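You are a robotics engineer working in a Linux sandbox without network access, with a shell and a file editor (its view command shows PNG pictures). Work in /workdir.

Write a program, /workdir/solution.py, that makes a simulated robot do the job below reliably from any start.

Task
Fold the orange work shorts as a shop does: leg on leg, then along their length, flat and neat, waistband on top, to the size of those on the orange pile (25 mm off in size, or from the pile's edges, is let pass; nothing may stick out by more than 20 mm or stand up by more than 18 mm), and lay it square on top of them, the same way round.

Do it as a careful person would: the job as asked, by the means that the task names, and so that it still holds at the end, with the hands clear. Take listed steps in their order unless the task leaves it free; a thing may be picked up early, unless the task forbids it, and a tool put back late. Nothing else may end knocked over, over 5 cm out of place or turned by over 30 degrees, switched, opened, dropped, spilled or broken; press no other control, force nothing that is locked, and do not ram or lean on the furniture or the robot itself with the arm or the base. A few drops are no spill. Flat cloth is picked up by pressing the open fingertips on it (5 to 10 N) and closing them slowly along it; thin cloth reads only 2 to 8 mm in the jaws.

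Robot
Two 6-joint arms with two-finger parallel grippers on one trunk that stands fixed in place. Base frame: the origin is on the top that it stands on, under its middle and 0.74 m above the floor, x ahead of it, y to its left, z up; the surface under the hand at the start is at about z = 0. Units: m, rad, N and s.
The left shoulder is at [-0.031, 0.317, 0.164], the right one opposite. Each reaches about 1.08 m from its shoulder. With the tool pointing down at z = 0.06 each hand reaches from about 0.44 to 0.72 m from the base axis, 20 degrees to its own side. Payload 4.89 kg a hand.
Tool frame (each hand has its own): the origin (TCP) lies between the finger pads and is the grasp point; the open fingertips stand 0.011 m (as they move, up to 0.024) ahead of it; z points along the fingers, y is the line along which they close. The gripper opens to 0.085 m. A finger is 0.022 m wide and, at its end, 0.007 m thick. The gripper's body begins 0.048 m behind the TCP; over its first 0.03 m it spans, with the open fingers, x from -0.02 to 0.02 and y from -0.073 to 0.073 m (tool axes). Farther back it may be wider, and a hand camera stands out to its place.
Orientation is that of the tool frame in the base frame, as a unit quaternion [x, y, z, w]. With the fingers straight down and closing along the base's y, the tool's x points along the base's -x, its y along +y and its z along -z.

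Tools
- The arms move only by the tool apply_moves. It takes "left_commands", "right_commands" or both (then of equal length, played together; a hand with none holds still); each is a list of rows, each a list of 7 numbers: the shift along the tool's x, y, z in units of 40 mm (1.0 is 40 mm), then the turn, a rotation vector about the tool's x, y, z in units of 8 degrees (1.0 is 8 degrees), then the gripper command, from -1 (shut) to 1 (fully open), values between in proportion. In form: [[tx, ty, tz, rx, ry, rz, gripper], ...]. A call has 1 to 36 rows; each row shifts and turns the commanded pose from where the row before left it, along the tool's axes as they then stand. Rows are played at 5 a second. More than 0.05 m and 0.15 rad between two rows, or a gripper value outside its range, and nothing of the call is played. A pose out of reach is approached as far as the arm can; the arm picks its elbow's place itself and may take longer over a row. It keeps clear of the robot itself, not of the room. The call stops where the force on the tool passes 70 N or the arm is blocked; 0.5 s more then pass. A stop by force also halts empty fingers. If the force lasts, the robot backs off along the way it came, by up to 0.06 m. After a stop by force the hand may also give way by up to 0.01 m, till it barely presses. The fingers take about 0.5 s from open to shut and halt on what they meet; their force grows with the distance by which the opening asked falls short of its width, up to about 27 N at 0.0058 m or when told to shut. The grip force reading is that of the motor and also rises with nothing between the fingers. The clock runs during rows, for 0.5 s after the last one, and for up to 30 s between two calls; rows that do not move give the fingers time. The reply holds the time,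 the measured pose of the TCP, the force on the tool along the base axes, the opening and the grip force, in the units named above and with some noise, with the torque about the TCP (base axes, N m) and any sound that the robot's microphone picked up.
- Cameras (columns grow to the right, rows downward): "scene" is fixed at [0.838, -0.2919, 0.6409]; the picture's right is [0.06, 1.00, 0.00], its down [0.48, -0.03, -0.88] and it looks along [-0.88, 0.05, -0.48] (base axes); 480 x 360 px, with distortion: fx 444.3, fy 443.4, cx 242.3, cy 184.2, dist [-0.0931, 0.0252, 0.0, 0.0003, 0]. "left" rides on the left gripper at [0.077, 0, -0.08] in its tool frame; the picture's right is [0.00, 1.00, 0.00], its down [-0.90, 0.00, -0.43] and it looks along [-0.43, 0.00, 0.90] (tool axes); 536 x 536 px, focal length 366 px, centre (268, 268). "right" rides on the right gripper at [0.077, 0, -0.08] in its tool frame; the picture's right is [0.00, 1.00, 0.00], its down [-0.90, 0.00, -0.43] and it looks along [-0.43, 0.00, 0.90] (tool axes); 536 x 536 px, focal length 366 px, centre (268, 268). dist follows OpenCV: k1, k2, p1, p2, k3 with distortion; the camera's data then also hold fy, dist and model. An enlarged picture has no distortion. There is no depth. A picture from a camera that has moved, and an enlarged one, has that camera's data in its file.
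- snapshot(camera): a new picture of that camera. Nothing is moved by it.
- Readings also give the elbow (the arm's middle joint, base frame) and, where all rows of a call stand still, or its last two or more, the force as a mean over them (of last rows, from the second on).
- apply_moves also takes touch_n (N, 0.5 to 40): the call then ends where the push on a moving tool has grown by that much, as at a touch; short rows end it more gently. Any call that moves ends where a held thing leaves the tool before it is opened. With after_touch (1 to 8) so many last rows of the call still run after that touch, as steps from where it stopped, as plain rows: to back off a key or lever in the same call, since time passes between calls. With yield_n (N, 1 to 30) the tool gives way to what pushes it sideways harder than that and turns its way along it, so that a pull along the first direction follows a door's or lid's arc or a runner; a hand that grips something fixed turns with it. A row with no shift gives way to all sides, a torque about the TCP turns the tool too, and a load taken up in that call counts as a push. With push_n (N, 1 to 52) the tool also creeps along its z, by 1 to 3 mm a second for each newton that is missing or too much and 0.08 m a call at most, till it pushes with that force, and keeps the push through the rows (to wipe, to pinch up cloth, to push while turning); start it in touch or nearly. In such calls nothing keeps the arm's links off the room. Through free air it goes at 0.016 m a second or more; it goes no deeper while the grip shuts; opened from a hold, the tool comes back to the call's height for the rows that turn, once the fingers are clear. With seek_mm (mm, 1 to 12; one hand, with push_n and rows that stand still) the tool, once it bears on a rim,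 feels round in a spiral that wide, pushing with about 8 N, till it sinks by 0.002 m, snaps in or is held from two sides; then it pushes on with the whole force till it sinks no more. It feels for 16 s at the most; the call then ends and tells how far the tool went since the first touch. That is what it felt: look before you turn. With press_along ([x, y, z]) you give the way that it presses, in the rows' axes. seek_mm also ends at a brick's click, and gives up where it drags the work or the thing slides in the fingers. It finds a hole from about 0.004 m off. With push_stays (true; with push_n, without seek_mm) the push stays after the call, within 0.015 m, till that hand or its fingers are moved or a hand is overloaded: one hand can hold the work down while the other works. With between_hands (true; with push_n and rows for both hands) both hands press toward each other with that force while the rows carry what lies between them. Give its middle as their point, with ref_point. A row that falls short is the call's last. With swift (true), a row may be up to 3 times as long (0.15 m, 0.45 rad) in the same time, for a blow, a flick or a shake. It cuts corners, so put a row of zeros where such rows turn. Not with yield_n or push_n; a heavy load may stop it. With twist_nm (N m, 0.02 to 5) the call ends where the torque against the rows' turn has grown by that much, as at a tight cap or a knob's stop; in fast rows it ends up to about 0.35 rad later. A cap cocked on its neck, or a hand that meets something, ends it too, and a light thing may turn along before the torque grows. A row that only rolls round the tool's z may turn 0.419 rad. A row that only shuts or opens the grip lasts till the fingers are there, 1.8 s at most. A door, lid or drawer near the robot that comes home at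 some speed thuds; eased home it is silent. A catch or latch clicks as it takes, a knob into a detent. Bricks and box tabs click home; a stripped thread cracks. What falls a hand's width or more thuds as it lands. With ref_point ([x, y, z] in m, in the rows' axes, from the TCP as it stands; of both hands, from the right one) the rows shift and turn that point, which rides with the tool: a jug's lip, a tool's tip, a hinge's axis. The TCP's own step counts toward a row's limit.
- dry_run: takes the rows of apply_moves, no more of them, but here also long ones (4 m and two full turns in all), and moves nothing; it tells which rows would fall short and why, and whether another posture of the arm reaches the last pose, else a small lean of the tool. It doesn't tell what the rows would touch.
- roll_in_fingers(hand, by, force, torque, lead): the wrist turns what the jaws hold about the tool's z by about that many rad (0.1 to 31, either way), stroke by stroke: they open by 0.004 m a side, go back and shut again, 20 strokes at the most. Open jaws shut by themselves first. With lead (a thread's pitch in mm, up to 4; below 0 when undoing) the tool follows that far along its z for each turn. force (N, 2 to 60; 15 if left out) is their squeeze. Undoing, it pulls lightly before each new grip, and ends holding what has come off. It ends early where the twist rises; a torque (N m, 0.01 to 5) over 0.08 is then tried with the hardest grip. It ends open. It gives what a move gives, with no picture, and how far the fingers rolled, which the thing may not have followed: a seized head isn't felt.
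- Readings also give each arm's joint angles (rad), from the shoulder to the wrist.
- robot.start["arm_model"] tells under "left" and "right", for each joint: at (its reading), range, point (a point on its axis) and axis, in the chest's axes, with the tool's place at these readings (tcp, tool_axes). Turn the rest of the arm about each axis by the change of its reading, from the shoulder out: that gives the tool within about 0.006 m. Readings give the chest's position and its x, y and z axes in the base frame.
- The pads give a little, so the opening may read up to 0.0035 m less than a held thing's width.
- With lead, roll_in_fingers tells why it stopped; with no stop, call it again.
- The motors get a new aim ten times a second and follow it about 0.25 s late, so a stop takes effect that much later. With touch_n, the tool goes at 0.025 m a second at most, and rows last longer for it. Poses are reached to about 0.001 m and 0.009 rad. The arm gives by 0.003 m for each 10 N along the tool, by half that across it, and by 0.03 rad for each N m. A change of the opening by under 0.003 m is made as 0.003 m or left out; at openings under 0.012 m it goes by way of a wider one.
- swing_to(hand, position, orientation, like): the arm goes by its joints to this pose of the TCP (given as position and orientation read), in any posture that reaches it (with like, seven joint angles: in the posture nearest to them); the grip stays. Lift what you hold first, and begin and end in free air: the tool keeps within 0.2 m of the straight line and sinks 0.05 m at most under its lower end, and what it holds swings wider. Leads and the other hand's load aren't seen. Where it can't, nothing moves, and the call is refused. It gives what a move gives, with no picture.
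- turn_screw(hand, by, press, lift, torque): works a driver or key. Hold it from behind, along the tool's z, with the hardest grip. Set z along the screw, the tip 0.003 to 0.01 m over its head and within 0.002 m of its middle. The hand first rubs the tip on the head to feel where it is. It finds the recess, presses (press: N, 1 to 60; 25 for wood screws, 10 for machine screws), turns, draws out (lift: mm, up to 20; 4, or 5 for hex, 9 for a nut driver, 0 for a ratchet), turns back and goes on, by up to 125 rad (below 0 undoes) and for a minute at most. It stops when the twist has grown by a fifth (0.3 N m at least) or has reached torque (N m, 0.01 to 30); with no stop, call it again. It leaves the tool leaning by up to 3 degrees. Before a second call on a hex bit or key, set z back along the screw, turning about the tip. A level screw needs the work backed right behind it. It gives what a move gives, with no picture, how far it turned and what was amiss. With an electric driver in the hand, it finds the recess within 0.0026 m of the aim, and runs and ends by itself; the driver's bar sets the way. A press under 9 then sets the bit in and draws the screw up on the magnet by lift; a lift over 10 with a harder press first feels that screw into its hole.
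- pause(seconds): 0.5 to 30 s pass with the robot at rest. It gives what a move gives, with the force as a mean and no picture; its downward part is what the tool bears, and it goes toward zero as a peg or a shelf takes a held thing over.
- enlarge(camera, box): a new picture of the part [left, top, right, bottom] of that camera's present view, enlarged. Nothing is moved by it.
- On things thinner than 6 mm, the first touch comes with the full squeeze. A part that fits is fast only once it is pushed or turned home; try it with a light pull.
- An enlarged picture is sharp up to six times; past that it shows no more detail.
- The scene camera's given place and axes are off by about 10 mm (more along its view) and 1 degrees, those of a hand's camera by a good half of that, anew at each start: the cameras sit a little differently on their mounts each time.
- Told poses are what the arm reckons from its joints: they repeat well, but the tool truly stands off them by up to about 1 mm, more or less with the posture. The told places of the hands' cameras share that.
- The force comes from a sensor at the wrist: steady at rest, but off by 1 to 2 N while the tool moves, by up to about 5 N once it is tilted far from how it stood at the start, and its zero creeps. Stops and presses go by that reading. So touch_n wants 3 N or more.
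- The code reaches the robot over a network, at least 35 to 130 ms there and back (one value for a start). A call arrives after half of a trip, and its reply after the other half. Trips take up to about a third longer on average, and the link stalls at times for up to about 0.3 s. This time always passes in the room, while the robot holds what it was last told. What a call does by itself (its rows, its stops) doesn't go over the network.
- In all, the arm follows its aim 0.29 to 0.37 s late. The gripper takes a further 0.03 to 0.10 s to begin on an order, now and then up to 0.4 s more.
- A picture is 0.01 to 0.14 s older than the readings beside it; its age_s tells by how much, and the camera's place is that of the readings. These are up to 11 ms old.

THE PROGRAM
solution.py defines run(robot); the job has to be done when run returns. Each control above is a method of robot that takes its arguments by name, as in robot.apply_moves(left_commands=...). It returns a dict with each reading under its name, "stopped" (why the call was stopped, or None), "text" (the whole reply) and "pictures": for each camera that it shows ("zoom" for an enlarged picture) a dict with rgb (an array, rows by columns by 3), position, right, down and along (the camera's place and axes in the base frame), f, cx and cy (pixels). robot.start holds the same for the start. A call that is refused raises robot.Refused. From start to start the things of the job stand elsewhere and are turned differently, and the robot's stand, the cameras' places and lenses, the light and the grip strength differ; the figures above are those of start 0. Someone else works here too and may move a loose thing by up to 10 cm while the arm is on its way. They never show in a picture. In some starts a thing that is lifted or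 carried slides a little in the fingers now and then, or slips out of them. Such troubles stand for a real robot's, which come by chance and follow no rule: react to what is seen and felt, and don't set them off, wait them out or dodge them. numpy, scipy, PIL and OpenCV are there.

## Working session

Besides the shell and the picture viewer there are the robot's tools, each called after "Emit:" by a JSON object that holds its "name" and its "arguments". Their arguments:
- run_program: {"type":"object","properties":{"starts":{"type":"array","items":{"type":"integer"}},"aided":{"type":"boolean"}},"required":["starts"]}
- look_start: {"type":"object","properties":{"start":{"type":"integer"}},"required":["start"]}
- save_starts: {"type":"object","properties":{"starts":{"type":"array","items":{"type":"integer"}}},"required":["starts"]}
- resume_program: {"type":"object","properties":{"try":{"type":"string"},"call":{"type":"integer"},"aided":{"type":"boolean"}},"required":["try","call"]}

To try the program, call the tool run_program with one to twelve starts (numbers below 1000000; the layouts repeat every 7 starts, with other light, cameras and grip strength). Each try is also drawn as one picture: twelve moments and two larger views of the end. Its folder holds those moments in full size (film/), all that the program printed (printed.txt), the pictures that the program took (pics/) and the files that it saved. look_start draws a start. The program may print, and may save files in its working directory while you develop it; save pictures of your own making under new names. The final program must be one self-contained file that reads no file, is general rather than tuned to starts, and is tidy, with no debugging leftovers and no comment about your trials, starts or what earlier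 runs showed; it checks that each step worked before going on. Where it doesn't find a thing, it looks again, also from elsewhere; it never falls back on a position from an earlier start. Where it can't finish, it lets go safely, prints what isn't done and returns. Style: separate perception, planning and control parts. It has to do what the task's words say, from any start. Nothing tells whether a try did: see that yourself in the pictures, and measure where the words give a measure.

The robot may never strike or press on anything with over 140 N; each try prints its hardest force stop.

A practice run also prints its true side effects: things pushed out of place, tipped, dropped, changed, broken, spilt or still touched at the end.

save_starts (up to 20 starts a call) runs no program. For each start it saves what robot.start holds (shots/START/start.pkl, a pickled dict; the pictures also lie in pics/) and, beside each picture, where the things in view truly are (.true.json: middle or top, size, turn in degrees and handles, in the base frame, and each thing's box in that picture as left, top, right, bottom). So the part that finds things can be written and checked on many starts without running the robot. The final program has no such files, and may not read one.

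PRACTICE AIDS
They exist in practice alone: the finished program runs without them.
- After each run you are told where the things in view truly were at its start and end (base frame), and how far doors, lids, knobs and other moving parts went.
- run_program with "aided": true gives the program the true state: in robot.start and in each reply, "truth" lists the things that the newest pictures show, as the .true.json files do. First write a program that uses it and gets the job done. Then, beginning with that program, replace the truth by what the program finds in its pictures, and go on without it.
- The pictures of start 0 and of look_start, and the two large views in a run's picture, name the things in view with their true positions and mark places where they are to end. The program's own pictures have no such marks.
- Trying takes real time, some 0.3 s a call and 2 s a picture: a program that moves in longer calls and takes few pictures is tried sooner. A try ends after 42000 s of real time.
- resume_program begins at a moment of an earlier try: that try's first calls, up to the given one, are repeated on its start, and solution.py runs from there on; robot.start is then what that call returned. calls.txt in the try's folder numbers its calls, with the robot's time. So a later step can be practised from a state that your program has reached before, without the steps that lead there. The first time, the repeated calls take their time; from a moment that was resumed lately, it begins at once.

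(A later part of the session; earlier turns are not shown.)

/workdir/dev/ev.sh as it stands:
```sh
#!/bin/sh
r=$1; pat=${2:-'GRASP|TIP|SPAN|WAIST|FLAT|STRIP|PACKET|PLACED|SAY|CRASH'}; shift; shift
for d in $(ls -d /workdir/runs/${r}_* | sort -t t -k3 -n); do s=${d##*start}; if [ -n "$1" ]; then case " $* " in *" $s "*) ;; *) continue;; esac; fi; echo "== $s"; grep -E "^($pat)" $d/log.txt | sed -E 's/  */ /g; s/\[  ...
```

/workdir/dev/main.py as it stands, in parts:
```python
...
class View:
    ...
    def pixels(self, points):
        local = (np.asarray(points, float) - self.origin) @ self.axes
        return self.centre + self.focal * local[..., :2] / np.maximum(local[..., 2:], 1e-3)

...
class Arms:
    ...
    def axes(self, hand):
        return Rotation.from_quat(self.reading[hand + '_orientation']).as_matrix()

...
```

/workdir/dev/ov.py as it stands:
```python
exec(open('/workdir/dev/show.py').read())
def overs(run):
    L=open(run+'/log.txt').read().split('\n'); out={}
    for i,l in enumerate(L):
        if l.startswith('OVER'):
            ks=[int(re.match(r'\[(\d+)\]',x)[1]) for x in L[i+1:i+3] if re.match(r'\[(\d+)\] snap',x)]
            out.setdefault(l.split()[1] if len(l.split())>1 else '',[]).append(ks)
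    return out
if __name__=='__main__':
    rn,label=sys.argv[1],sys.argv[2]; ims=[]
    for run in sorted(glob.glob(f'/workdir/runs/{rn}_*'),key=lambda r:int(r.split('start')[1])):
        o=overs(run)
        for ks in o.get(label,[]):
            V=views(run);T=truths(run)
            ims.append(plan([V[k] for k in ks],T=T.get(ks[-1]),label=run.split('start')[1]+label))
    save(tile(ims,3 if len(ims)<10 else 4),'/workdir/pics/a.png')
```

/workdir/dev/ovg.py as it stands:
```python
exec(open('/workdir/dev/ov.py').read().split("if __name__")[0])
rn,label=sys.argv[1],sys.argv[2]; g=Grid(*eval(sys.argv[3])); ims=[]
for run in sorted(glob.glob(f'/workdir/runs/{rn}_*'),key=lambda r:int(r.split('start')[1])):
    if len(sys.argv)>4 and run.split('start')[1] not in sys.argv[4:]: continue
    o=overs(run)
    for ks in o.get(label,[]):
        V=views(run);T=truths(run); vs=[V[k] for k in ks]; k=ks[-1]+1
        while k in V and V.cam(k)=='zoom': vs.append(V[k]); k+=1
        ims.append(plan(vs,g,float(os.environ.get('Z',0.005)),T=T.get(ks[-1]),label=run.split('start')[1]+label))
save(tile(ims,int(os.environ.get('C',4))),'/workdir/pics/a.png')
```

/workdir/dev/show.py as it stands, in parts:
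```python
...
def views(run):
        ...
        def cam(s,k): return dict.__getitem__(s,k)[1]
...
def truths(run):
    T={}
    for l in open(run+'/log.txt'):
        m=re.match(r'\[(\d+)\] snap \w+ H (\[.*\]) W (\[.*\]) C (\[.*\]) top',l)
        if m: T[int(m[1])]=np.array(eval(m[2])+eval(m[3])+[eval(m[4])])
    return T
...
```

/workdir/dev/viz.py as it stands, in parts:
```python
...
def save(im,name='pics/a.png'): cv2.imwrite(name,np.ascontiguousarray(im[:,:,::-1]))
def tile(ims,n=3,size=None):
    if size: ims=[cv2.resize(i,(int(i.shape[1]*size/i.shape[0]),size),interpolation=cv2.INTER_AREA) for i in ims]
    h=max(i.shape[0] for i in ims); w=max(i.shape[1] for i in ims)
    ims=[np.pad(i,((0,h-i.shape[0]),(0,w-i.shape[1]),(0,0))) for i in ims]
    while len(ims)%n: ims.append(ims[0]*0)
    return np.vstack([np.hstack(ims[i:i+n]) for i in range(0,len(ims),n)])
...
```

```bash
cd /workdir; cat dev/m/e_job.py; cat dev/tail.py; cat dev/v17.py; cat dev/build.sh
```

```text
# ---------------------------------------------------------------------------------------------------------------------
# The job
# ---------------------------------------------------------------------------------------------------------------------

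PATIENCE = 900


class Job:
    """The steps in their order. Each one looks at its result and raises a Mishap if it is not good."""

    def __init__(self, robot):
        self.hands = Hands(robot)
        self.eyes = Eyes(robot, self.hands)
        self.deadline = robot.start['time'] + PATIENCE
        self.untanglings = 0
        self.home = None
        self.pile = None
        self.stacked = False

    def out_of_time(self):
        return self.hands.reading['time'] > self.deadline

    def do(self):
        views = self.eyes.survey()
        while not self.stacked:
            try:
                self.stack(*self.fold_across(*self.fold_legs(*self.flatten(views))))
            except Mishap as mishap:
                print('Taking the job up again:', mishap)
                self.hands.put_down()
                if self.home:
                    self.clear_pile()
                    self.return_pile()
                views = self.eyes.overview()
        self.return_pile()

    def find_shorts(self, views, z):
        pieces = patches(views, z) or patches(self.eyes.survey(), z)
        if not pieces:
            raise Stuck('the shorts are nowhere on the bench')
        return pieces[0]

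    def flatten(self, views):
        """Works on the shorts until they lie flat, with the waistband toward the robot."""
        lays = 0
        while not self.out_of_time():
            shorts = self.find_shorts(views, 0.004)
            frame, fault = lying_flat(shorts)
            if fault < 0.018 + 0.007 * max(0, lays - 1):
                return shorts, frame
            waist = free_waist(shorts)
            if waist and lays < 4:
                views, lays = self.spread(shorts, waist), lays + 1
            else:
                views, lays = self.untangle(self.find_shorts(views, 0.015)), 0
        raise Stuck('the shorts could not be laid flat in time')

    def untangle(self, shorts):
        """Goes from far end to far end until each hand has a hem corner, and lays the waistband open."""
        aim = np.array([0.33, 0]) + 0.12 * heading(-90 + 137 * self.untanglings) * (self.untanglings > 0)
        self.untanglings += 1
        holder, grip = heap_grip(shorts, aim)
        self.hands.go({hand: pose((0.36, 0.3 * SIDE[hand]), 0.42, inward_yaw(hand), (0, 0), OPEN)
                       for hand in [OTHER[holder]]}, 0.6)
        self.hands.pinch({holder: grip}, {holder: [pose(grip.xy, 0.28, grip.yaw, roomy(holder, grip.xy))]})
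        tip, inward, length = self.trail(holder, long=False)
        if length > 0.58:
            tip, inward, length = self.trail(holder, long=True)
        for hop in range(3):
            self.hands.pinch({OTHER[holder]: tip_grip(OTHER[holder], tip, inward)})
            if hop == 2 or hop and length > 0.64:
                break
            self.hands.carry({holder: pose((0.43, 0.45 * SIDE[holder]), 0.14)}, 0.45,
                             then={holder: [pose(z=0.17, gap=OPEN), pose(z=0.2), pose(z=0.27), pose(z=0.34)]})
            holder = OTHER[holder]
            tip, inward, length = self.trail(holder, long=True)
        self.hands.carry(hem_lift(holder), 0.45)
        half = self.hands.stretch(0.63, 3) - 0.005
        self.hands.go(hem_lay(half), 0.3, then={hand: [pose(z=0.2, gap=OPEN), pose(z=0.22), pose(z=0.25)]
                                                for hand in HANDS})
        return self.eyes.overview()

    def trail(self, holder, long):
        """Returns the far end of the trailed shorts, the way from it into the cloth, and their length up to it."""
        watcher = OTHER[holder]
        self.hands.carry(trail_paths(holder, self.hands.aim[holder][:2], long), 0.45, then={holder: [pose()]})
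        pieces = (patches(self.eyes.look(watcher), 0.004)
                  or patches(self.eyes.look_from({watcher: pose((0.36, 0.12 * SIDE[holder]), 0.42)}), 0.004))
        if not pieces:
            raise Mishap('the end of the trailed shorts is out of sight')
        tip, inward = far_tip(pieces[0], np.array([0, -SIDE[holder]]))
        return tip, inward, hanging_length(self.hands.aim[holder], tip)

    def spread(self, shorts, waist):
        """Hangs the shorts by the waistband and lays them flat."""
        grips = waist_grips(shorts, waist)
        twist = 180 if waist.v[0] < 0 else 0
        self.hands.pinch(grips)
        self.hands.carry(waist_lift(grips, twist * EARLY_TWIST), 0.4)
        half = self.hands.stretch(0.37, 4) - 0.004
        self.hands.shake()
        self.hands.carry(waist_lay(half, twist), 0.3)
        self.hands.let_go(0.005, {hand: (-0.01, 0.012 * SIDE[hand]) for hand in HANDS}, 0.04)
        return self.eyes.overview(0.32, via=chain(abreast(0.2, 0, 0.25, 0.17)))

    def fold_legs(self, shorts, flat):
        grips, arcs = leg_fold(shorts, flat)
        self.hands.pinch(grips, {'right': [pose((0.2, -0.2), 0.3, 150)], 'left': [pose((0.46, 0), 0.33, -20)]})
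        self.hands.carry(arcs, 0.25)
        self.hands.let_go(0.008, {'left': 0.035 * flat.u, 'right': 0.012 * flat.u}, 0.04)
        views = self.eyes.overview(0.35, 0.13, via={'right': [pose((0.22, 0.08), 0.3)],
                                                    'left': [pose((0.44, 0.33), 0.3)]})
        shorts = self.find_shorts(views, 0.008)
        frame = along_centre_fold(shorts, flat)
        if not legs_aligned(shorts, frame):
            raise Mishap('the legs do not lie on each other')
        return shorts, frame

    def fold_across(self, shorts, frame):
        grips = cross_fold_grips(shorts, frame)
        self.hands.pinch(grips, {hand: [pose(z=0.3, yaw=90)] for hand in HANDS})
        self.lay(grips, 'right', FOLDED_SIZE, FOLDING_PLACE, 0.0)
        views = self.eyes.overview(0.38, 0.17, via={'right': [pose((0.28, -0.05), 0.3)],
                                                    'left': [pose((0.48, 0.2), 0.33)]})
        packet = self.find_shorts(views, 0.012)
        frame = along_centre_fold(packet, FOLDING_PLACE)
        if not folded_to_size(packet, frame):
            raise Mishap('the folded shorts are not of the size of those on the pile')
        return packet, frame

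    def lay(self, grips, inner, size, target, level):
        up, down = hang_and_lay(grips, inner, size, target, level)
        self.hands.carry(up, 0.3, then={inner: [pose()]})
        if min(self.hands.gap(hand) for hand in HANDS) < 0.0045:
            raise Mishap('a ply slid out of the fingers')
        self.hands.carry(down, 0.25)
        self.hands.let_go(level + 0.01, {hand: 0.025 * target.v for hand in HANDS}, 0.05)

    def stack(self, packet, frame):
        """Fetches the pile and lays the folded shorts on it."""
        self.hands.go({'left': pose((0.36, 0.36), 0.42)}, 0.6)
        self.home = self.find_pile((0.2, -0.67), via=[pose((0.38, -0.2), 0.4, -60)])
        self.slide_pile(parking_place(packet))
        grips = packet_grips(packet, frame)
        least, most = packet.bounds(frame)
        self.hands.pinch(grips, {'left': [pose((0.28, 0.2), 0.3, 0)], 'right': [pose((0.47, -0.05), 0.3, 0)]})
        self.lay(grips, 'left', most - (0, least[1]), self.pile, PILE_HEIGHT)
        views = self.eyes.overview(0.38, middle(self.pile)[1], via={hand: [pose(z=0.25)] for hand in HANDS})
        if overhang(self.find_shorts(views, PILE_HEIGHT + 0.004), self.pile) > 0.024:
            raise Mishap('the shorts do not lie square on the pile')
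        self.stacked = True

    def find_pile(self, near, via=()):
        """Looks for the pile from above `near`, then from above what it saw, then along the right wing."""
        places = [near, None, (0.3, -0.8), (0.4, -0.5), (0.38, -0.2)]
        pile = None
        for place in places:
            x, y = place if place is not None else middle(pile) if pile else near
            xy = (np.clip(x, 0.25, 0.42), y + 0.05)
            views = self.eyes.look_from({'right': [*via, pose(xy, 0.45, -90, roomy('right', xy), OPEN)]})
            pile, match = best_pile(views)
            if match > (0.3 if self.stacked else 0.65):
                self.pile = pile
                return pile
            via = ()
        raise Stuck('the pile is nowhere to be seen')

    def slide_pile(self, goal):
        """Pushes the pile leg by leg, looking after each push where it went."""
        for _ in range(8):
            leg = next_leg(self.pile, goal)
            if leg is None:
                return
            down, push, up = push_paths(self.pile, leg)
            if not self.hands.move({'right': down[:2]}, 0.5, then={'right': down[2:] + [pose()]}):
                self.hands.move({'right': push}, 0.2, then={'right': up})
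            if self.hands.aim['right'][2] < 0.15:
                self.hands.move({'right': pose(z=0.2)}, 0.3)
            self.find_pile(middle(leg))
        raise Stuck('the pile does not go where it is pushed')

    def clear_pile(self):
        """Takes shorts that were badly laid or dropped away from the pile, to the left side of the bench."""
        for _ in range(3):
            pieces = patches(self.eyes.overview(0.36, -0.02, 0.5), 0.015)
            try:
                self.hands.go({'right': pose((0.36, -0.45), 0.42)}, 0.6)
                self.hands.pinch({'left': clearing_grip(pieces, self.pile)})
                self.hands.carry({'left': CLEARING_PATH}, 0.4)
                return
            except Mishap as mishap:
                print('Clearing the pile again:', mishap)
            finally:
                self.hands.put_down()
        raise Stuck('the shorts could not be taken off the pile')

    def return_pile(self):
        self.hands.move({'left': pose((0.36, 0.42), 0.35)}, 0.6)
        if not self.stacked:
            self.find_pile(middle(self.pile))
        self.slide_pile(self.home)
        self.home = None


def run(robot):
    job = Job(robot)
    try:
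        job.do()
        print('The shorts lie folded on the pile.')
    except Stuck as reason:
        job.hands.put_down()
        left = ['the shorts are not folded on the pile'] * (not job.stacked)
        left += ['the pile is not back in its place'] * bool(job.home)
        print(f'Not done: {" and ".join(left)}, because {reason}.')


# ======== development tail ========
import os, re, time, pickle, builtins, sys, traceback
_LOG = open('log.txt', 'a') if os.path.basename(os.getcwd()) != 'workdir' else None
np.set_printoptions(precision=3, suppress=True, linewidth=220)
def log(*a): builtins.print(*a, file=_LOG, flush=True)
def print(*a): builtins.print(*a); _LOG and log('SAY', *a)
def start_no():
    m = re.search(r'start(\d+)', os.getcwd()); return int(m.group(1)) if m else int(os.environ.get('ST', 0))
class Spy:
    def __init__(s, robot):
        s._r = robot; s.start = robot.start; s.Refused = robot.Refused; s.n = 0; s.truth = None; s.pile = None; s.t = robot.start['time']; s.keep(robot.start)
    def keep(s, r):
        for t in r.get('truth') or []:
            if t['name'] == 'orange work shorts': s.truth = t
            if t['name'] == 'folded orange shorts' and t['centre'][2] > 0.02: s.pile = t
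    def corners(s): return np.array(s.truth['own_corners'] + [s.truth['neck']]) if s.truth else np.zeros((5, 3))
    def __getattr__(s, name):
        f = getattr(s._r, name)
        def call(**kw):
            t = time.time(); r = f(**kw); s.n += 1; s.keep(r)
            if name == 'apply_moves':
                n = len(kw.get('left_commands') or kw.get('right_commands'))
                notes = [l for l in r.get('text', '').split('\n') if 'short' in l and 'orange' not in l or 'hardest' in l or 'sound' in l]
                log(f"[{s.n}] t={r['time']:.1f} ({n} rows {r['time']-s.t:.1f}s, real {time.time()-t:.0f})", *(f"| {h[0]} {np.array(r[h+'_position'])} F{r[h+'_force']} g{r[h+'_finger_gap']*1000:.1f}" for h in HANDS), (r['stopped'] or '')[:70], ' '.join(notes)[:200])
            elif name == 'snapshot':
                T = s.truth
                log(f"[{s.n}] snap {kw['camera']}", *(('H', T['own_corners'][:2], 'W', T['own_corners'][2:], 'C', T['neck'], 'top', T['top_z']) if T else ()))
            s.t = r.get('time', s.t)
            return r
        return call
R = [None]
def hook(owner, name, after=None, before=None):
    old = getattr(owner, name) if owner else globals()[name]
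    def new(*a, **k):
        if before: before(*a, **k)
        out = old(*a, **k)
        if after: after(out, *a, **k)
        return out
    setattr(owner, name, new) if owner else globals().__setitem__(name, new)
def fr(F): return f'{F.origin} {F.angle:.1f}' if F else 'None'
def own(F):
    C = R[0].corners(); T = R[0].truth or {}
    return f"H,W,C {F.own(C[:, :2]).ravel()} z {C[:, 2]} top {T.get('top_z')} open {T.get('lies_open')} box {F.own(np.array(T.get('corners', [[0, 0, 0]]))[:, :2]).ravel()}"
def zooms(view, size=170):
    m = cv2.morphologyEx((orange(view.rgb) & (view.clear() > 0)).astype(np.uint8), cv2.MORPH_OPEN, np.ones((5, 5), np.uint8)); m[400:] = 0
    n, l, st, _ = cv2.connectedComponentsWithStats(m)
    if n < 2: return
    k = 1 + np.argmax(st[1:, 4]); x, y, w, h = st[k, :4]; m = l == k
    for v in np.linspace(max(0, min(y - 5, 536 - size)), min(536 - size, max(0, y + h + 5 - size)), int(np.ceil((h + 10) / size))):
        for u in np.linspace(max(0, min(x - 5, 536 - size)), min(536 - size, max(0, x + w + 5 - size)), int(np.ceil((w + 10) / size))):
            if m[int(v):int(v) + size, int(u):int(u) + size].sum() > 300: R[0].enlarge(camera=view.hand, box=[int(u), int(v), int(u) + size, int(v) + size])
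LABELS = dict(untangle='HH', spread='flat', fold_legs='half', fold_across='packet', stack='placed', do='after', clear_pile='clear')
LABEL = [None]
def _before_overview(*a, **k): LABEL[0] = LABELS.get(sys._getframe(2).f_code.co_name, 'other')
def _before_look(*a):
    if LABEL[0]: log('OVER', LABEL[0])
def _after_look(views, *a):
    label, LABEL[0] = LABEL[0], None
    if label in ZOOM:
        for v in views: zooms(v)
ZOOM = ('half', 'packet', 'placed')
hook(Eyes, 'overview', before=_before_overview); hook(Eyes, 'look', _after_look, _before_look)
hook(Eyes, 'survey', lambda out, s: _LOG and pickle.dump(s.errors, open('errors.pkl', 'wb')))
def _tip(out, job, holder, long):
    d = np.linalg.norm(R[0].corners()[:4, :2] - out[0], axis=1); i, j = np.argsort(d)[:2]
    log('TIP', out[0], holder, 'long' if long else 'short', f'L {out[2]:.2f}', 'HHWW'[i] + str(i), round(d[i], 3), 'HHWW'[j] + str(j), round(d[j], 3))
hook(Job, 'trail', _tip)
hook(None, 'heap_grip', lambda out, p, aim: log('GRASP', out[0], out[1].xy, round(p.area, 3)))
hook(Hands, 'stretch', lambda out, *a: log('SPAN', round(2 * out, 3)))
hook(None, 'free_waist', lambda F, p: log('WAIST', fr(F), F and p.crotch(F)))
def _flat(out, p):
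    F = out[0]
    if p.crotch(F): log('FLAT', fr(F), round(out[1], 3), 'lack', np.ravel([half_width(v) - p.span(F, v=v) * (-1, 1) for v in (0.025, 0.15, 0.22, 0.28, 0.34, 0.45)]), 'crotch', round(p.crotch(F), 3), 'top', (R[0].truth or {}).get('top_z'), 'Wz', R[0].corners()[2:4, 2])
hook(None, 'lying_flat', _flat)
hook(None, 'legs_aligned', lambda out, p, F: log('STRIP', out, fr(F), 'excess', np.array([p.span(F, v=v)[1] - half_width(v) for v in (0.02, 0.15, 0.22, 0.28, 0.34, 0.45)]), *p.bounds(F), own(F)))
hook(None, 'folded_to_size', lambda out, p, F: log('PACKET', out, fr(F), *p.bounds(F), own(F)))
hook(None, 'overhang', lambda out, p, F: log('PLACED', round(out, 3), *p.bounds(F), own(F)))
hook(None, 'best_pile', lambda out, v: log('PILE', out[0] and middle(out[0]), out[0] and round(out[0].angle - 180, 1), round(out[1], 2), R[0].pile and (R[0].pile['centre'], R[0].pile['yaw'] + 90)))
_run = run
def run(robot):
    R[0] = Spy(robot); variant(start_no() % 12)
    try: _run(R[0])
    except Exception: log('CRASH', traceback.format_exc()); raise
    log('OVER end'); R[0].snapshot(camera='right'); log('END', R[0].truth, R[0].pile)
def variant(k):
    global EARLY_TWIST, PATIENCE
    EARLY_TWIST = (0.5, 1.0)[k % 2]; PATIENCE = 170
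#!/bin/sh
cd /workdir; cat dev/m/[a-e]_*.py > dev/main.py
if [ -n "$1" ]; then cat dev/main.py dev/tail.py dev/$1.py > solution.py; else cp dev/main.py solution.py; fi
```

```bash
cd /workdir; ls; ls dev; W=260 dev/ev.sh 017 'STRIP|PACKET|PLACED|PILE|FLAT|SAY|END' 84 86 89 92 93
```

```text
dev
errors.pkl
pics
runs
shots
solution.py
start0
build.sh
dbg.py
e1.py
e10.py
e2.py
e3.py
e4.py
e5.py
e6.py
e7.py
e8.py
e9.py
ev.sh
fake.py
fake2.py
head.py
job.py
kin.py
lib.py
m
main.py
move.py
old
ov.py
ovg.py
p1.py
p2.py
raw.py
reg.py
see.py
shape.py
sheet.py
show.py
stagea.py
sub.py
t10.py
t11.py
t8.py
t9.py
tail.py
tips.py
tp2.py
v17.py
viz.py
== 84
FLAT [.107 -.009] -.0 .015 lack [-.001 .007 .001 .015 .002 .012 . .012 .004 .007 -.01 .004] crotch .287 top .028 Wz [.009 .011]
STRIP True [.104 -.015] -.7 excess [-.005 -.009 -.001 .002 .005 .016] [-.002 -.008] [.305 .475] H,W,C [.293 .448 .303 .473 .165 .004 .165 .008 .001 -.002] z [.027 .006 .008 .018 .006] top .036 open .47 box [.049 .466 .303 .473 .176 .005 .001 -.002]
PACKET True [.245 .306] -92.1 [-.004 -.003] [.3 .275] H,W,C [.273 .104 .297 .043 .163 .02 .153 .003 .002 -.002] z [.001 .012 .001 .05 .007] top .058 open .3 box [.297 .043 . -.001 .002 .259 .28 .247]
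PILE [.203 -.685] 5.5 .95 ([.207, -.687, .024], 6.0)
PILE [.353 -.67 ] 4.1 .97 ([.356, -.673, .024], 5.0)
PILE [.351 -.175] 1.8 .93 ([.355, -.177, .024], 2.0)
PLACED .019 [.001 -.004] [.318 .287] H,W,C [.286 .125 .308 .055 .201 .017 .173 .018 .02 .006] z [.033 .039 .041 .071 .043] top .08 open .3 box [.02 .006 .006 .265 .279 .273 .308 .055]
PILE [.343 -.675] 1.2 .51 ([.341, -.677, .024], 1.0)
PILE [.214 -.693] 10.4 .55 ([.21, -.696, .024], 10.0)
SAY The shorts lie folded on the pile.
END {'name': 'orange work shorts', 'centre': [.179, -.686, .043], 'corners': [[.309, -.835, .04], [.308, -.539, .05], [.052, -.571, .055], [.089, -.843, .055]], 'top_z': .079, 'own_corners': [[.236, -.825, .033], [.309, -.835, .04], [.329, -.723, .041], [.325,
== 86
FLAT [.105 -.008] .9 .009 lack [.001 .001 .003 .009 .003 .007 .004 .008 .005 .008 .005 .007] crotch .277 top .028 Wz [.009 .009]
STRIP True [.099 -.008] -2.1 excess [-.003 .002 .012 .018 .02 .032] [-.003 -.01 ] [.321 .464] H,W,C [.282 .455 .314 .461 .164 -.002 .161 .016 .002 -.002] z [.018 .006 .008 .028 .013] top .042 open .48 box [.035 .456 .322 .455 .173 -.003 .002 -.002]
PACKET True [.24 .298] -89.9 [-.003 -.008] [.322 .283] H,W,C [.281 .135 .32 .066 .144 .058 .171 .005 .005 -.008] z [.002 .013 .001 .044 .009] top .053 open .33 box [.32 .066 .005 -.008 .012 .274 .274 .276]
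PILE [.131 -.675] 8.6 .89 ([.135, -.678, .024], 9.0)
PILE [.353 -.645] 6.0 .96 ([.357, -.647, .024], 7.0)
PILE [.353 -.186] .9 .92 ([.356, -.188, .024], 2.0)
PLACED .031 [-.031 -.026] [.292 .289] H,W,C [.255 .105 .088 .045 .111 -.025 .141 -.003 -.033 .007] z [.034 .033 .03 .072 .035] top .081 open .31 box [.141 -.005 -.037 .01 . .28 .265 .259]
SAY Taking the job up again: the shorts do not lie square on the pile
PILE [.352 -.186] .5 .95 ([.356, -.188, .024], 2.0)
PILE [.34 -.656] .3 .99 ([.344, -.66, .024], 2.0)
PILE [.135 -.685] 14.6 .87 ([.139, -.688, .024], 15.0)
SAY Not done: the shorts are not folded on the pile, because the shorts could not be laid flat in time.
END {'name': 'orange work shorts', 'centre': [.379, .333, .036], 'corners': [[.477, .387, .038], [.292, .447, .018], [.265, .272, .015], [.386, .194, .004]], 'top_z': .122, 'own_corners': [[.318, .359, .001], [.275, .273, .005], [.386, .194, .004], [.409, .228
== 89
FLAT [.108 -.021] -.6 .019 lack [.019 -.001 .014 .006 .01 .004 .003 .003 .009 .002 .027 .008] crotch .284 top .035 Wz [.006 .011]
FLAT [.113 -.005] -.4 .005 lack [.005 .003 .002 .004 .001 .001 -.004 . -.002 -.001 .013 .021] crotch .285 top .037 Wz [.005 .009]
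STRIP True [.113 -.008] -2.4 excess [-.001 .007 .013 .027 .028 .01 ] [-.003 -.006] [.322 .467] H,W,C [.277 .443 .283 .446 .167 -.004 .151 .025 .001 .001] z [.025 .001 .005 .02 .013] top .043 open .48 box [.049 .464 .297 .451 .175 -.008 .001 .001]
PACKET True [.241 .305] -91.2 [-.004 -.001] [.32 .282] H,W,C [.254 .142 .308 .109 .159 .069 .155 -.001 .025 .01 ] z [.002 .002 .003 .033 .001] top .051 open .31 box [.283 .262 .301 .096 .011 .002 .001 .26 ]
PILE [.131 -.687] 11.5 .98 ([.132, -.688, .024], 13.0)
PILE [.352 -.656] 4.9 .96 ([.355, -.657, .024], 6.0)
PILE [.353 -.18 ] -.2 .89 ([.356, -.182, .024], .0)
PLACED .025 [-.009 -.005] [.321 .293] H,W,C [.263 .144 .306 .083 .168 -.005 .135 .014 -.009 .009] z [.034 .049 .037 .07 .041] top .086 open .33 box [.309 .085 -.009 .009 -.005 .267 .298 .252]
SAY Taking the job up again: the shorts do not lie square on the pile
PILE [.353 -.181] -.2 .9 ([.356, -.182, .024], .0)
PILE [.342 -.665] 1.0 1.0 ([.344, -.667, .024], 2.0)
PILE [.136 -.699] 17.6 .85 ([.14, -.7, .024], 18.0)
SAY Not done: the shorts are not folded on the pile, because the shorts could not be laid flat in time.
END {'name': 'orange work shorts', 'centre': [.382, .348, .033], 'corners': [[.508, .435, .009], [.284, .493, .011], [.285, .28, .002], [.381, .196, .002]], 'top_z': .099, 'own_corners': [[.336, .412, .002], [.299, .276, .001], [.387, .203, .004], [.426, .224,
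== 92
FLAT [.102 .013] -.6 .027 lack [-.002 .027 .003 .021 .001 .015 .003 .009 .004 .009 -.002 .003] crotch .276 top .033 Wz [.009 .014]
FLAT [.118 -.003] -3.3 .007 lack [.003 .007 -. .005 -.001 -.002 . -.005 .007 -.005 .042 .002] crotch .286 top .032 Wz [.01 .009]
STRIP True [.138 -.004] 2.0 excess [-.007 -.01 -.005 -.003 -.001 .003] [-.002 -.007] [.295 .469] H,W,C [.229 .466 .275 .461 .165 .003 .167 .015 .002 -. ] z [.015 -.012 .011 .031 .016] top .043 open .47 box [.028 .465 .277 .471 .174 .002 .001 .001]
PACKET True [.24 .298] -91.9 [-.004 -.004] [.299 .269] H,W,C [.252 .089 .293 .055 .149 .043 .163 .001 -.002 -.001] z [.003 .012 .001 .049 .01 ] top .059 open .29 box [.293 .055 -.002 -.001 -.001 .247 .276 .242]
PILE [.078 -.666] 1.0 .83 ([.082, -.67, .024], 1.0)
PILE [.353 -.646] 6.6 .95 ([.356, -.649, .024], 7.0)
PILE [.357 -.173] -1.1 .92 ([.361, -.177, .024], .0)
PLACED .022 [. -.003] [.318 .29 ] H,W,C [.274 .113 .306 .077 .179 .012 .165 .025 .004 .016] z [.034 .045 .042 .075 .05 ] top .085 open .3 box [.004 .016 .001 .264 .282 .269 .306 .077]
PILE [.337 -.659] -.9 .61 ([.338, -.662, .024], .0)
PILE [.088 -.673] 4.4 .62 ([.085, -.677, .024], 7.0)
SAY The shorts lie folded on the pile.
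END {'name': 'orange work shorts', 'centre': [.05, -.657, .044], 'corners': [[.151, -.816, .045], [.182, -.508, .047], [-.065, -.531, .061], [-.044, -.811, .039]], 'top_z': .084, 'own_corners': [[.111, -.788, .034], [.151, -.816, .045], [.204, -.682, .042], [.
== 93
FLAT [.108 -.003] 1.6 .069 lack [.003 .004 .003 .051 .002 .064 -. .064 .004 .069 .431 .065] crotch .287 top .038 Wz [.017 .011]
FLAT [.106 -.006] -.5 .064 lack [.004 -.003 .001 .047 . .058 .003 .059 .009 .064 .04 .062] crotch .288 top .03 Wz [.015 .009]
FLAT [.109 -.006] .2 .082 lack [.002 -.005 .001 .051 .002 .066 .004 .072 .009 .082 .033 .075] crotch .285 top .033 Wz [.016 .008]
FLAT [.103 -.003] -.8 .002 lack [-.002 -.004 -.004 .002 -.006 . -.005 -.001 .001 -.002 .021 .013] crotch .289 top .031 Wz [.011 .012]
STRIP True [.101 -.008] -.6 excess [.006 -.007 -.001 .002 .009 .017] [-.001 -.005] [.308 .472] H,W,C [.292 .447 .253 .456 .181 .001 .182 .005 .003 .003] z [.014 .006 .009 .021 .006] top .034 open .47 box [.04 .474 .305 .45 .186 .002 .001 .003]
PACKET True [.224 .295] -87.7 [-.002 -.003] [.313 .273] H,W,C [.3 .121 .275 .055 .182 .004 .183 . .003 .003] z [.004 .006 .009 .02 .007] top .041 open .3 box [.284 .259 .287 .058 .002 .002 .001 .252]
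PILE [.134 -.675] 7.2 .98 ([.135, -.678, .024], 9.0)
PILE [.352 -.65 ] 5.7 .97 ([.356, -.652, .024], 7.0)
PILE [.348 -.171] 1.9 .99 ([.351, -.175, .024], 3.0)
PLACED .02 [-.018 -.002] [.316 .288] H,W,C [.301 .112 .269 .063 .162 .013 .163 .012 -.015 .028] z [.038 .038 .04 .053 .035] top .069 open .3 box [.28 .065 -.018 .028 -.003 .27 .275 .274]
PILE [.34 -.656] -.4 .5 ([.342, -.662, .024], 1.0)
PILE [.141 -.68 ] 8.8 .49 ([.141, -.685, .024], 12.0)
SAY The shorts lie folded on the pile.
END {'name': 'orange work shorts', 'centre': [.105, -.662, .043], 'corners': [[.228, -.795, .034], [.21, -.495, .045], [-.026, -.553, .059], [.022, -.828, .047]], 'top_z': .067, 'own_corners': [[.187, -.823, .038], [.228, -.783, .038], [.258, -.669, .04], [.25
```

```bash
cd /workdir; C=3 python3 dev/ovg.py 017 half "0.04,0.6,-0.06,0.36,0.001"
```

```text
(no output)
```

View /workdir/pics/a.png

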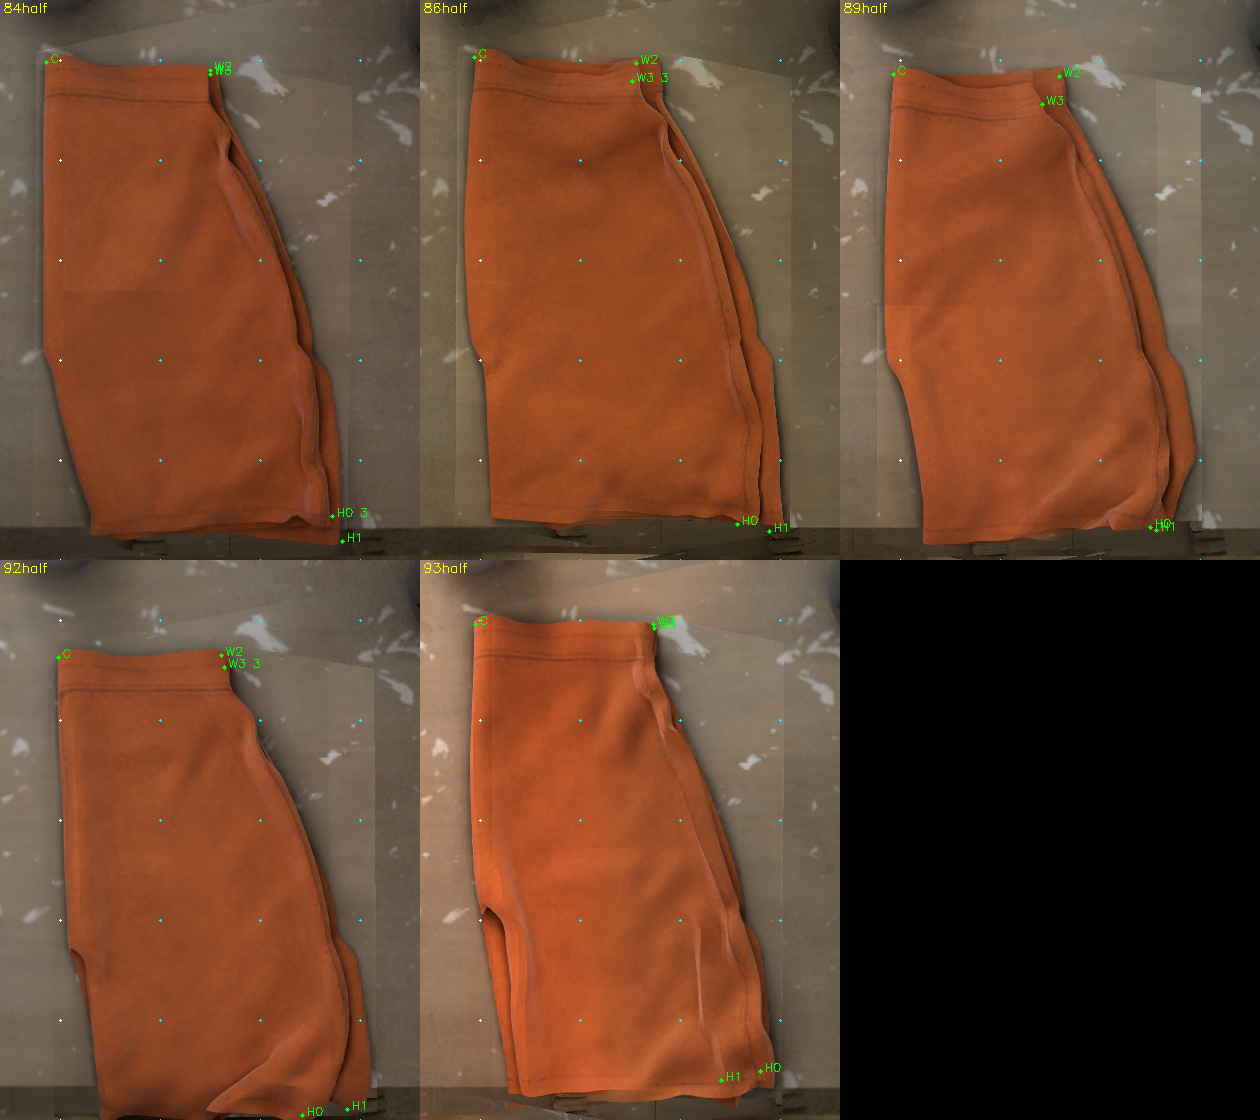

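```bash
cd /workdir; C=3 Z=0.012 python3 dev/ovg.py 017 packet "0.2,0.6,-0.04,0.36,0.001"; cp pics/a.png pics/b.png; C=3 Z=0.042 python3 dev/ovg.py 017 placed "0.17,0.57,-0.42,0.1,0.001"; ls runs/017* runs/017*/*84* | head -60
```

```text
runs/017_start84:
calls.txt
errors.pkl
film
film.png
log.txt
pics
printed.txt
solution.py

runs/017_start85:
calls.txt
errors.pkl
film
film.png
log.txt
pics
printed.txt
solution.py

runs/017_start86:
calls.txt
errors.pkl
film
film.png
log.txt
pics
printed.txt
solution.py

runs/017_start87:
calls.txt
errors.pkl
film
film.png
log.txt
pics
printed.txt
solution.py

runs/017_start88:
calls.txt
errors.pkl
film
film.png
log.txt
pics
printed.txt
solution.py

runs/017_start89:
calls.txt
errors.pkl
film
film.png
log.txt
pics
printed.txt
solution.py
ls: cannot access 'runs/017*/*84*': No such file or directory
```

View /workdir/pics/b.png

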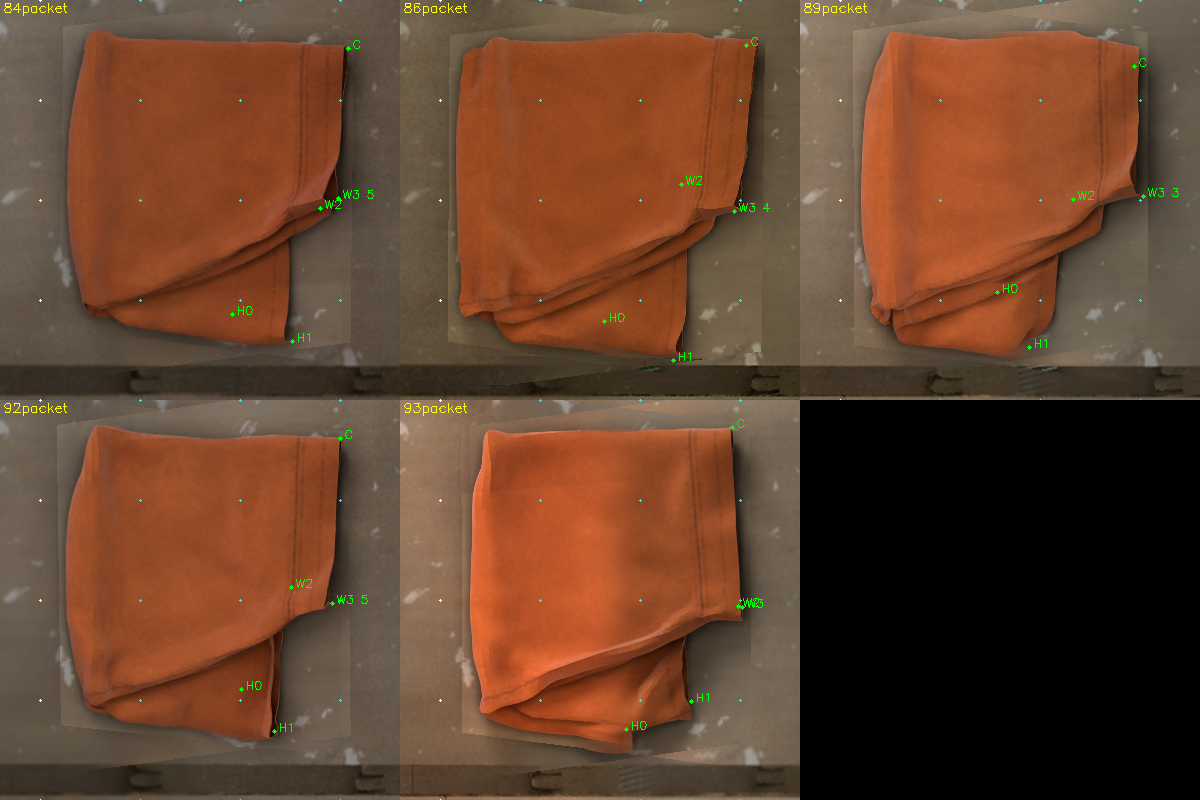

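View /workdir/pics/a.png

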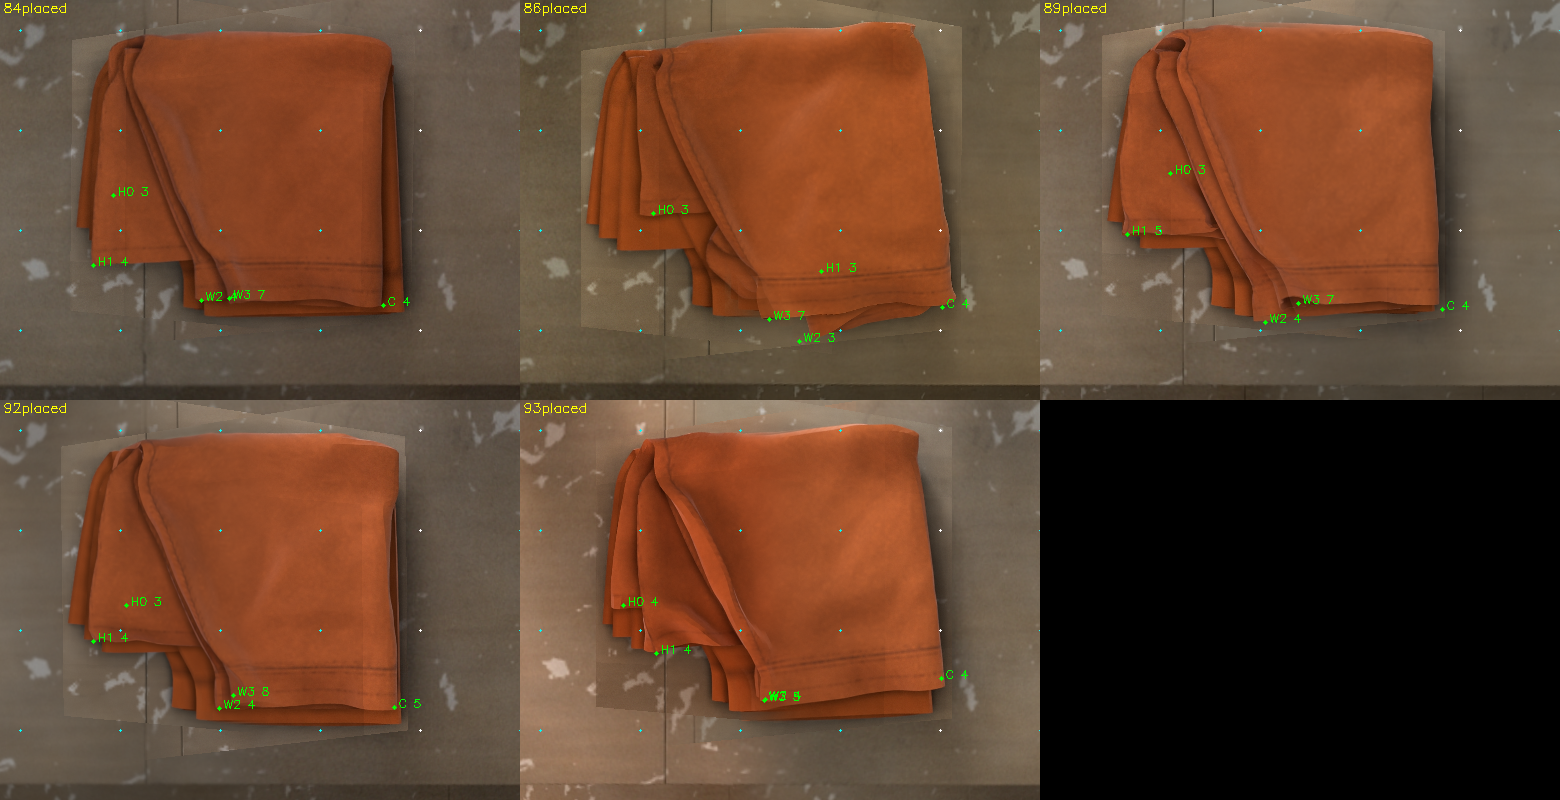

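```bash
cd /workdir; cat dev/raw.py dev/ovg.py; ls runs/017_start84/pics | tr '\n' ' '; grep -n OVER runs/017_start84/log.txt;  grep -n snap runs/017_start84/log.txt | cut -c1-30 | tr '\n' ' '
```

```text
exec(open('/workdir/dev/ov.py').read().split("if __name__")[0])
# usage: raw.py run start:call,call ... [cols] [size]
rn=sys.argv[1]; ims=[]; cols=int(os.environ.get('C',4)); S=int(os.environ.get('S',400))
for a in sys.argv[2:]:
    s,ks=a.split(':'); V=views(f'/workdir/runs/{rn}_start{s}')
    for k in ks.split(','):
        f=dict.__getitem__(V,int(k))[0]; im=cv2.imread(f)[...,::-1]; im=cv2.resize(np.ascontiguousarray(im),(S,S*im.shape[0]//im.shape[1]),interpolation=cv2.INTER_AREA)
        o=np.zeros((S,S,3),np.uint8); o[:im.shape[0]]=im; cv2.putText(o,f'{s}:{k}',(3,14),0,0.5,(255,255,0),1); ims.append(o)
save(tile(ims,cols),'/workdir/pics/a.png')
exec(open('/workdir/dev/ov.py').read().split("if __name__")[0])
rn,label=sys.argv[1],sys.argv[2]; g=Grid(*eval(sys.argv[3])); ims=[]
for run in sorted(glob.glob(f'/workdir/runs/{rn}_*'),key=lambda r:int(r.split('start')[1])):
    if len(sys.argv)>4 and run.split('start')[1] not in sys.argv[4:]: continue
    o=overs(run)
    for ks in o.get(label,[]):
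        V=views(run);T=truths(run); vs=[V[k] for k in ks]; k=ks[-1]+1
        while k in V and V.cam(k)=='zoom': vs.append(V[k]); k+=1
        ims.append(plan(vs,g,float(os.environ.get('Z',0.005)),T=T.get(ks[-1]),label=run.split('start')[1]+label))
save(tile(ims,int(os.environ.get('C',4))),'/workdir/pics/a.png')
000_left.json 000_left.png 000_right.json 000_right.png 000_scene.json 000_scene.png 003_left.json 003_left.png 004_right.json 004_right.png 007_left.json 007_left.png 008_right.json 008_right.png 010_left.json 010_left.png 011_right.json 011_right.png 017_left.json 017_left.png 022_right.json 022_right.png 031_left.json 031_left.png 032_right.json 032_right.png 042_left.json 042_left.png 043_right.json 043_right.png 050_left.json 050_left.png 051_right.json 051_right.png 052_zoom.json 052_zoom.png 053_zoom.json 053_zoom.png 054_zoom.json 054_zoom.png 055_zoom.json 055_zoom.png 056_zoom.json 056_zoom.png 057_zoom.json 057_zoom.png 058_zoom.json 058_zoom.png 059_zoom.json 059_zoom.png 067_left.json 067_left.png 068_right.json 068_right.png 070_zoom.json 070_zoom.png 071_zoom.json 071_zoom.png 072_zoom.json 072_zoom.png 073_zoom.json 073_zoom.png 074_zoom.json 074_zoom.png 075_zoom.json 075_zoom.png 076_zoom.json 076_zoom.png 077_zoom.json 077_zoom.png 081_right.json 081_right.png 086_right.json 086_right.png 091_right.json 091_right.png 099_left.json 099_left.png 100_right.json 100_right.png 101_zoom.json 101_zoom.png 102_zoom.json 102_zoom.png 103_zoom.json 103_zoom.png 104_zoom.json 104_zoom.png 105_zoom.json 105_zoom.png 106_zoom.json 106_zoom.png 107_zoom.json 107_zoom.png 108_zoom.json 108_zoom.png 115_right.json 115_right.png 120_right.json 120_right.png 121_right.json 121_right.png 29:OVER HH
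41:OVER flat
49:OVER half
58:OVER packet
81:OVER placed
97:OVER end
3:[3] snap left H [[0.02, -0.1 4:[4] snap right H [[0.02, -0. 6:[6] snap left H [[0.02, -0.1 7:[7] snap right H [[0.02, -0. 9:[9] snap left H [[0.02, -0.1 10:[10] snap right H [[0.02, - 16:[14] snap left H [[0.443, - 21:[18] snap right H [[0.3, 0. 30:[24] snap left H [[0.221, - 31:[25] snap right H [[0.221,  42:[33] snap left H [[0.566, - 43:[34] snap right H [[0.566,  50:[39] snap left H [[0.556, 0 51:[40] snap right H [[0.556,  59:[54] snap left H [[0.514, 0 60:[55] snap right H [[0.514,  64:[66] snap right H [[0.514,  69:[70] snap right H [[0.514,  74:[74] snap right H [[0.514,  82:[80] snap left H [[0.365, - 83:[81] snap right H [[0.365,  89:[94] snap right H [[0.348,  94:[98] snap right H [[0.236,  98:[99] snap right H [[0.236,  
```

```bash
cd /workdir; cat dev/ov.py; cat > dev/near.py <<'EOF'
exec(open('/workdir/dev/ov.py').read().split("if __name__")[0])
# usage: near.py run label corner_index [starts]: crops of raw/zoom pictures around a truth corner
rn,label,ci=sys.argv[1],sys.argv[2],int(sys.argv[3]); ims=[]; S=int(os.environ.get('S',300)); RAD=float(os.environ.get('RAD',0.06))
for run in sorted(glob.glob(f'/workdir/runs/{rn}_*'),key=lambda r:int(r.split('start')[1])):
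    if len(sys.argv)>4 and run.split('start')[1] not in sys.argv[4:]: continue
    for ks in overs(run).get(label,[]):
        V=views(run);T=truths(run); vs=[V[k] for k in ks]; k=ks[-1]+1
        while k in V and V.cam(k)=='zoom': vs.append(V[k]); k+=1
        t=T.get(ks[-1]); P=np.array(t)[ci] if not isinstance(t,dict) else None
        for base in vs[:len(ks)]:
            best=None
            for v in vs:
                if np.linalg.norm(v.origin-base.origin)>0.03: continue
                uv=v.pixels(P); h,w=v.rgb.shape[:2]
                m=min(uv[0],uv[1],w-uv[0],h-uv[1])
                if m>0 and (best is None or (min(m,60)*v.focal>best[0])): best=(min(m,60)*v.focal,v,uv)
            if best is None: continue
            _,v,uv=best; r=RAD*v.focal/((P-v.origin)@v.axes[:,2]); s=S/2/r
            im=cv2.warpAffine(np.ascontiguousarray(v.rgb),np.array([[s,0,S/2-s*uv[0]],[0,s,S/2-s*uv[1]]]),(S,S),flags=cv2.INTER_CUBIC)
            im=np.clip(im.astype(float)*200/max(np.percentile(im[...,0],98),1),0,255).astype(np.uint8)
            for i,q in enumerate(np.array(t)):
                p=(v.pixels(q)-uv)*s+S/2; cv2.circle(im,(int(p[0]),int(p[1])),2,(0,255,0),-1); cv2.putText(im,'HHWWC'[i]+str(i),(int(p[0])+3,int(p[1])),0,0.35,(0,255,0),1)
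            cv2.putText(im,run.split('start')[1]+label,(3,14),0,0.5,(255,255,0),1); ims.append(im)
save(tile(ims,int(os.environ.get('C',4))),'/workdir/pics/a.png')
EOF
S=380 RAD=0.08 python3 dev/near.py 017 packet 3
```

```text
exec(open('/workdir/dev/show.py').read())
def overs(run):
    L=open(run+'/log.txt').read().split('\n'); out={}
    for i,l in enumerate(L):
        if l.startswith('OVER'):
            ks=[int(re.match(r'\[(\d+)\]',x)[1]) for x in L[i+1:i+3] if re.match(r'\[(\d+)\] snap',x)]
            out.setdefault(l.split()[1] if len(l.split())>1 else '',[]).append(ks)
    return out
if __name__=='__main__':
    rn,label=sys.argv[1],sys.argv[2]; ims=[]
    for run in sorted(glob.glob(f'/workdir/runs/{rn}_*'),key=lambda r:int(r.split('start')[1])):
        o=overs(run)
        for ks in o.get(label,[]):
            V=views(run);T=truths(run)
            ims.append(plan([V[k] for k in ks],T=T.get(ks[-1]),label=run.split('start')[1]+label))
    save(tile(ims,3 if len(ims)<10 else 4),'/workdir/pics/a.png')
```

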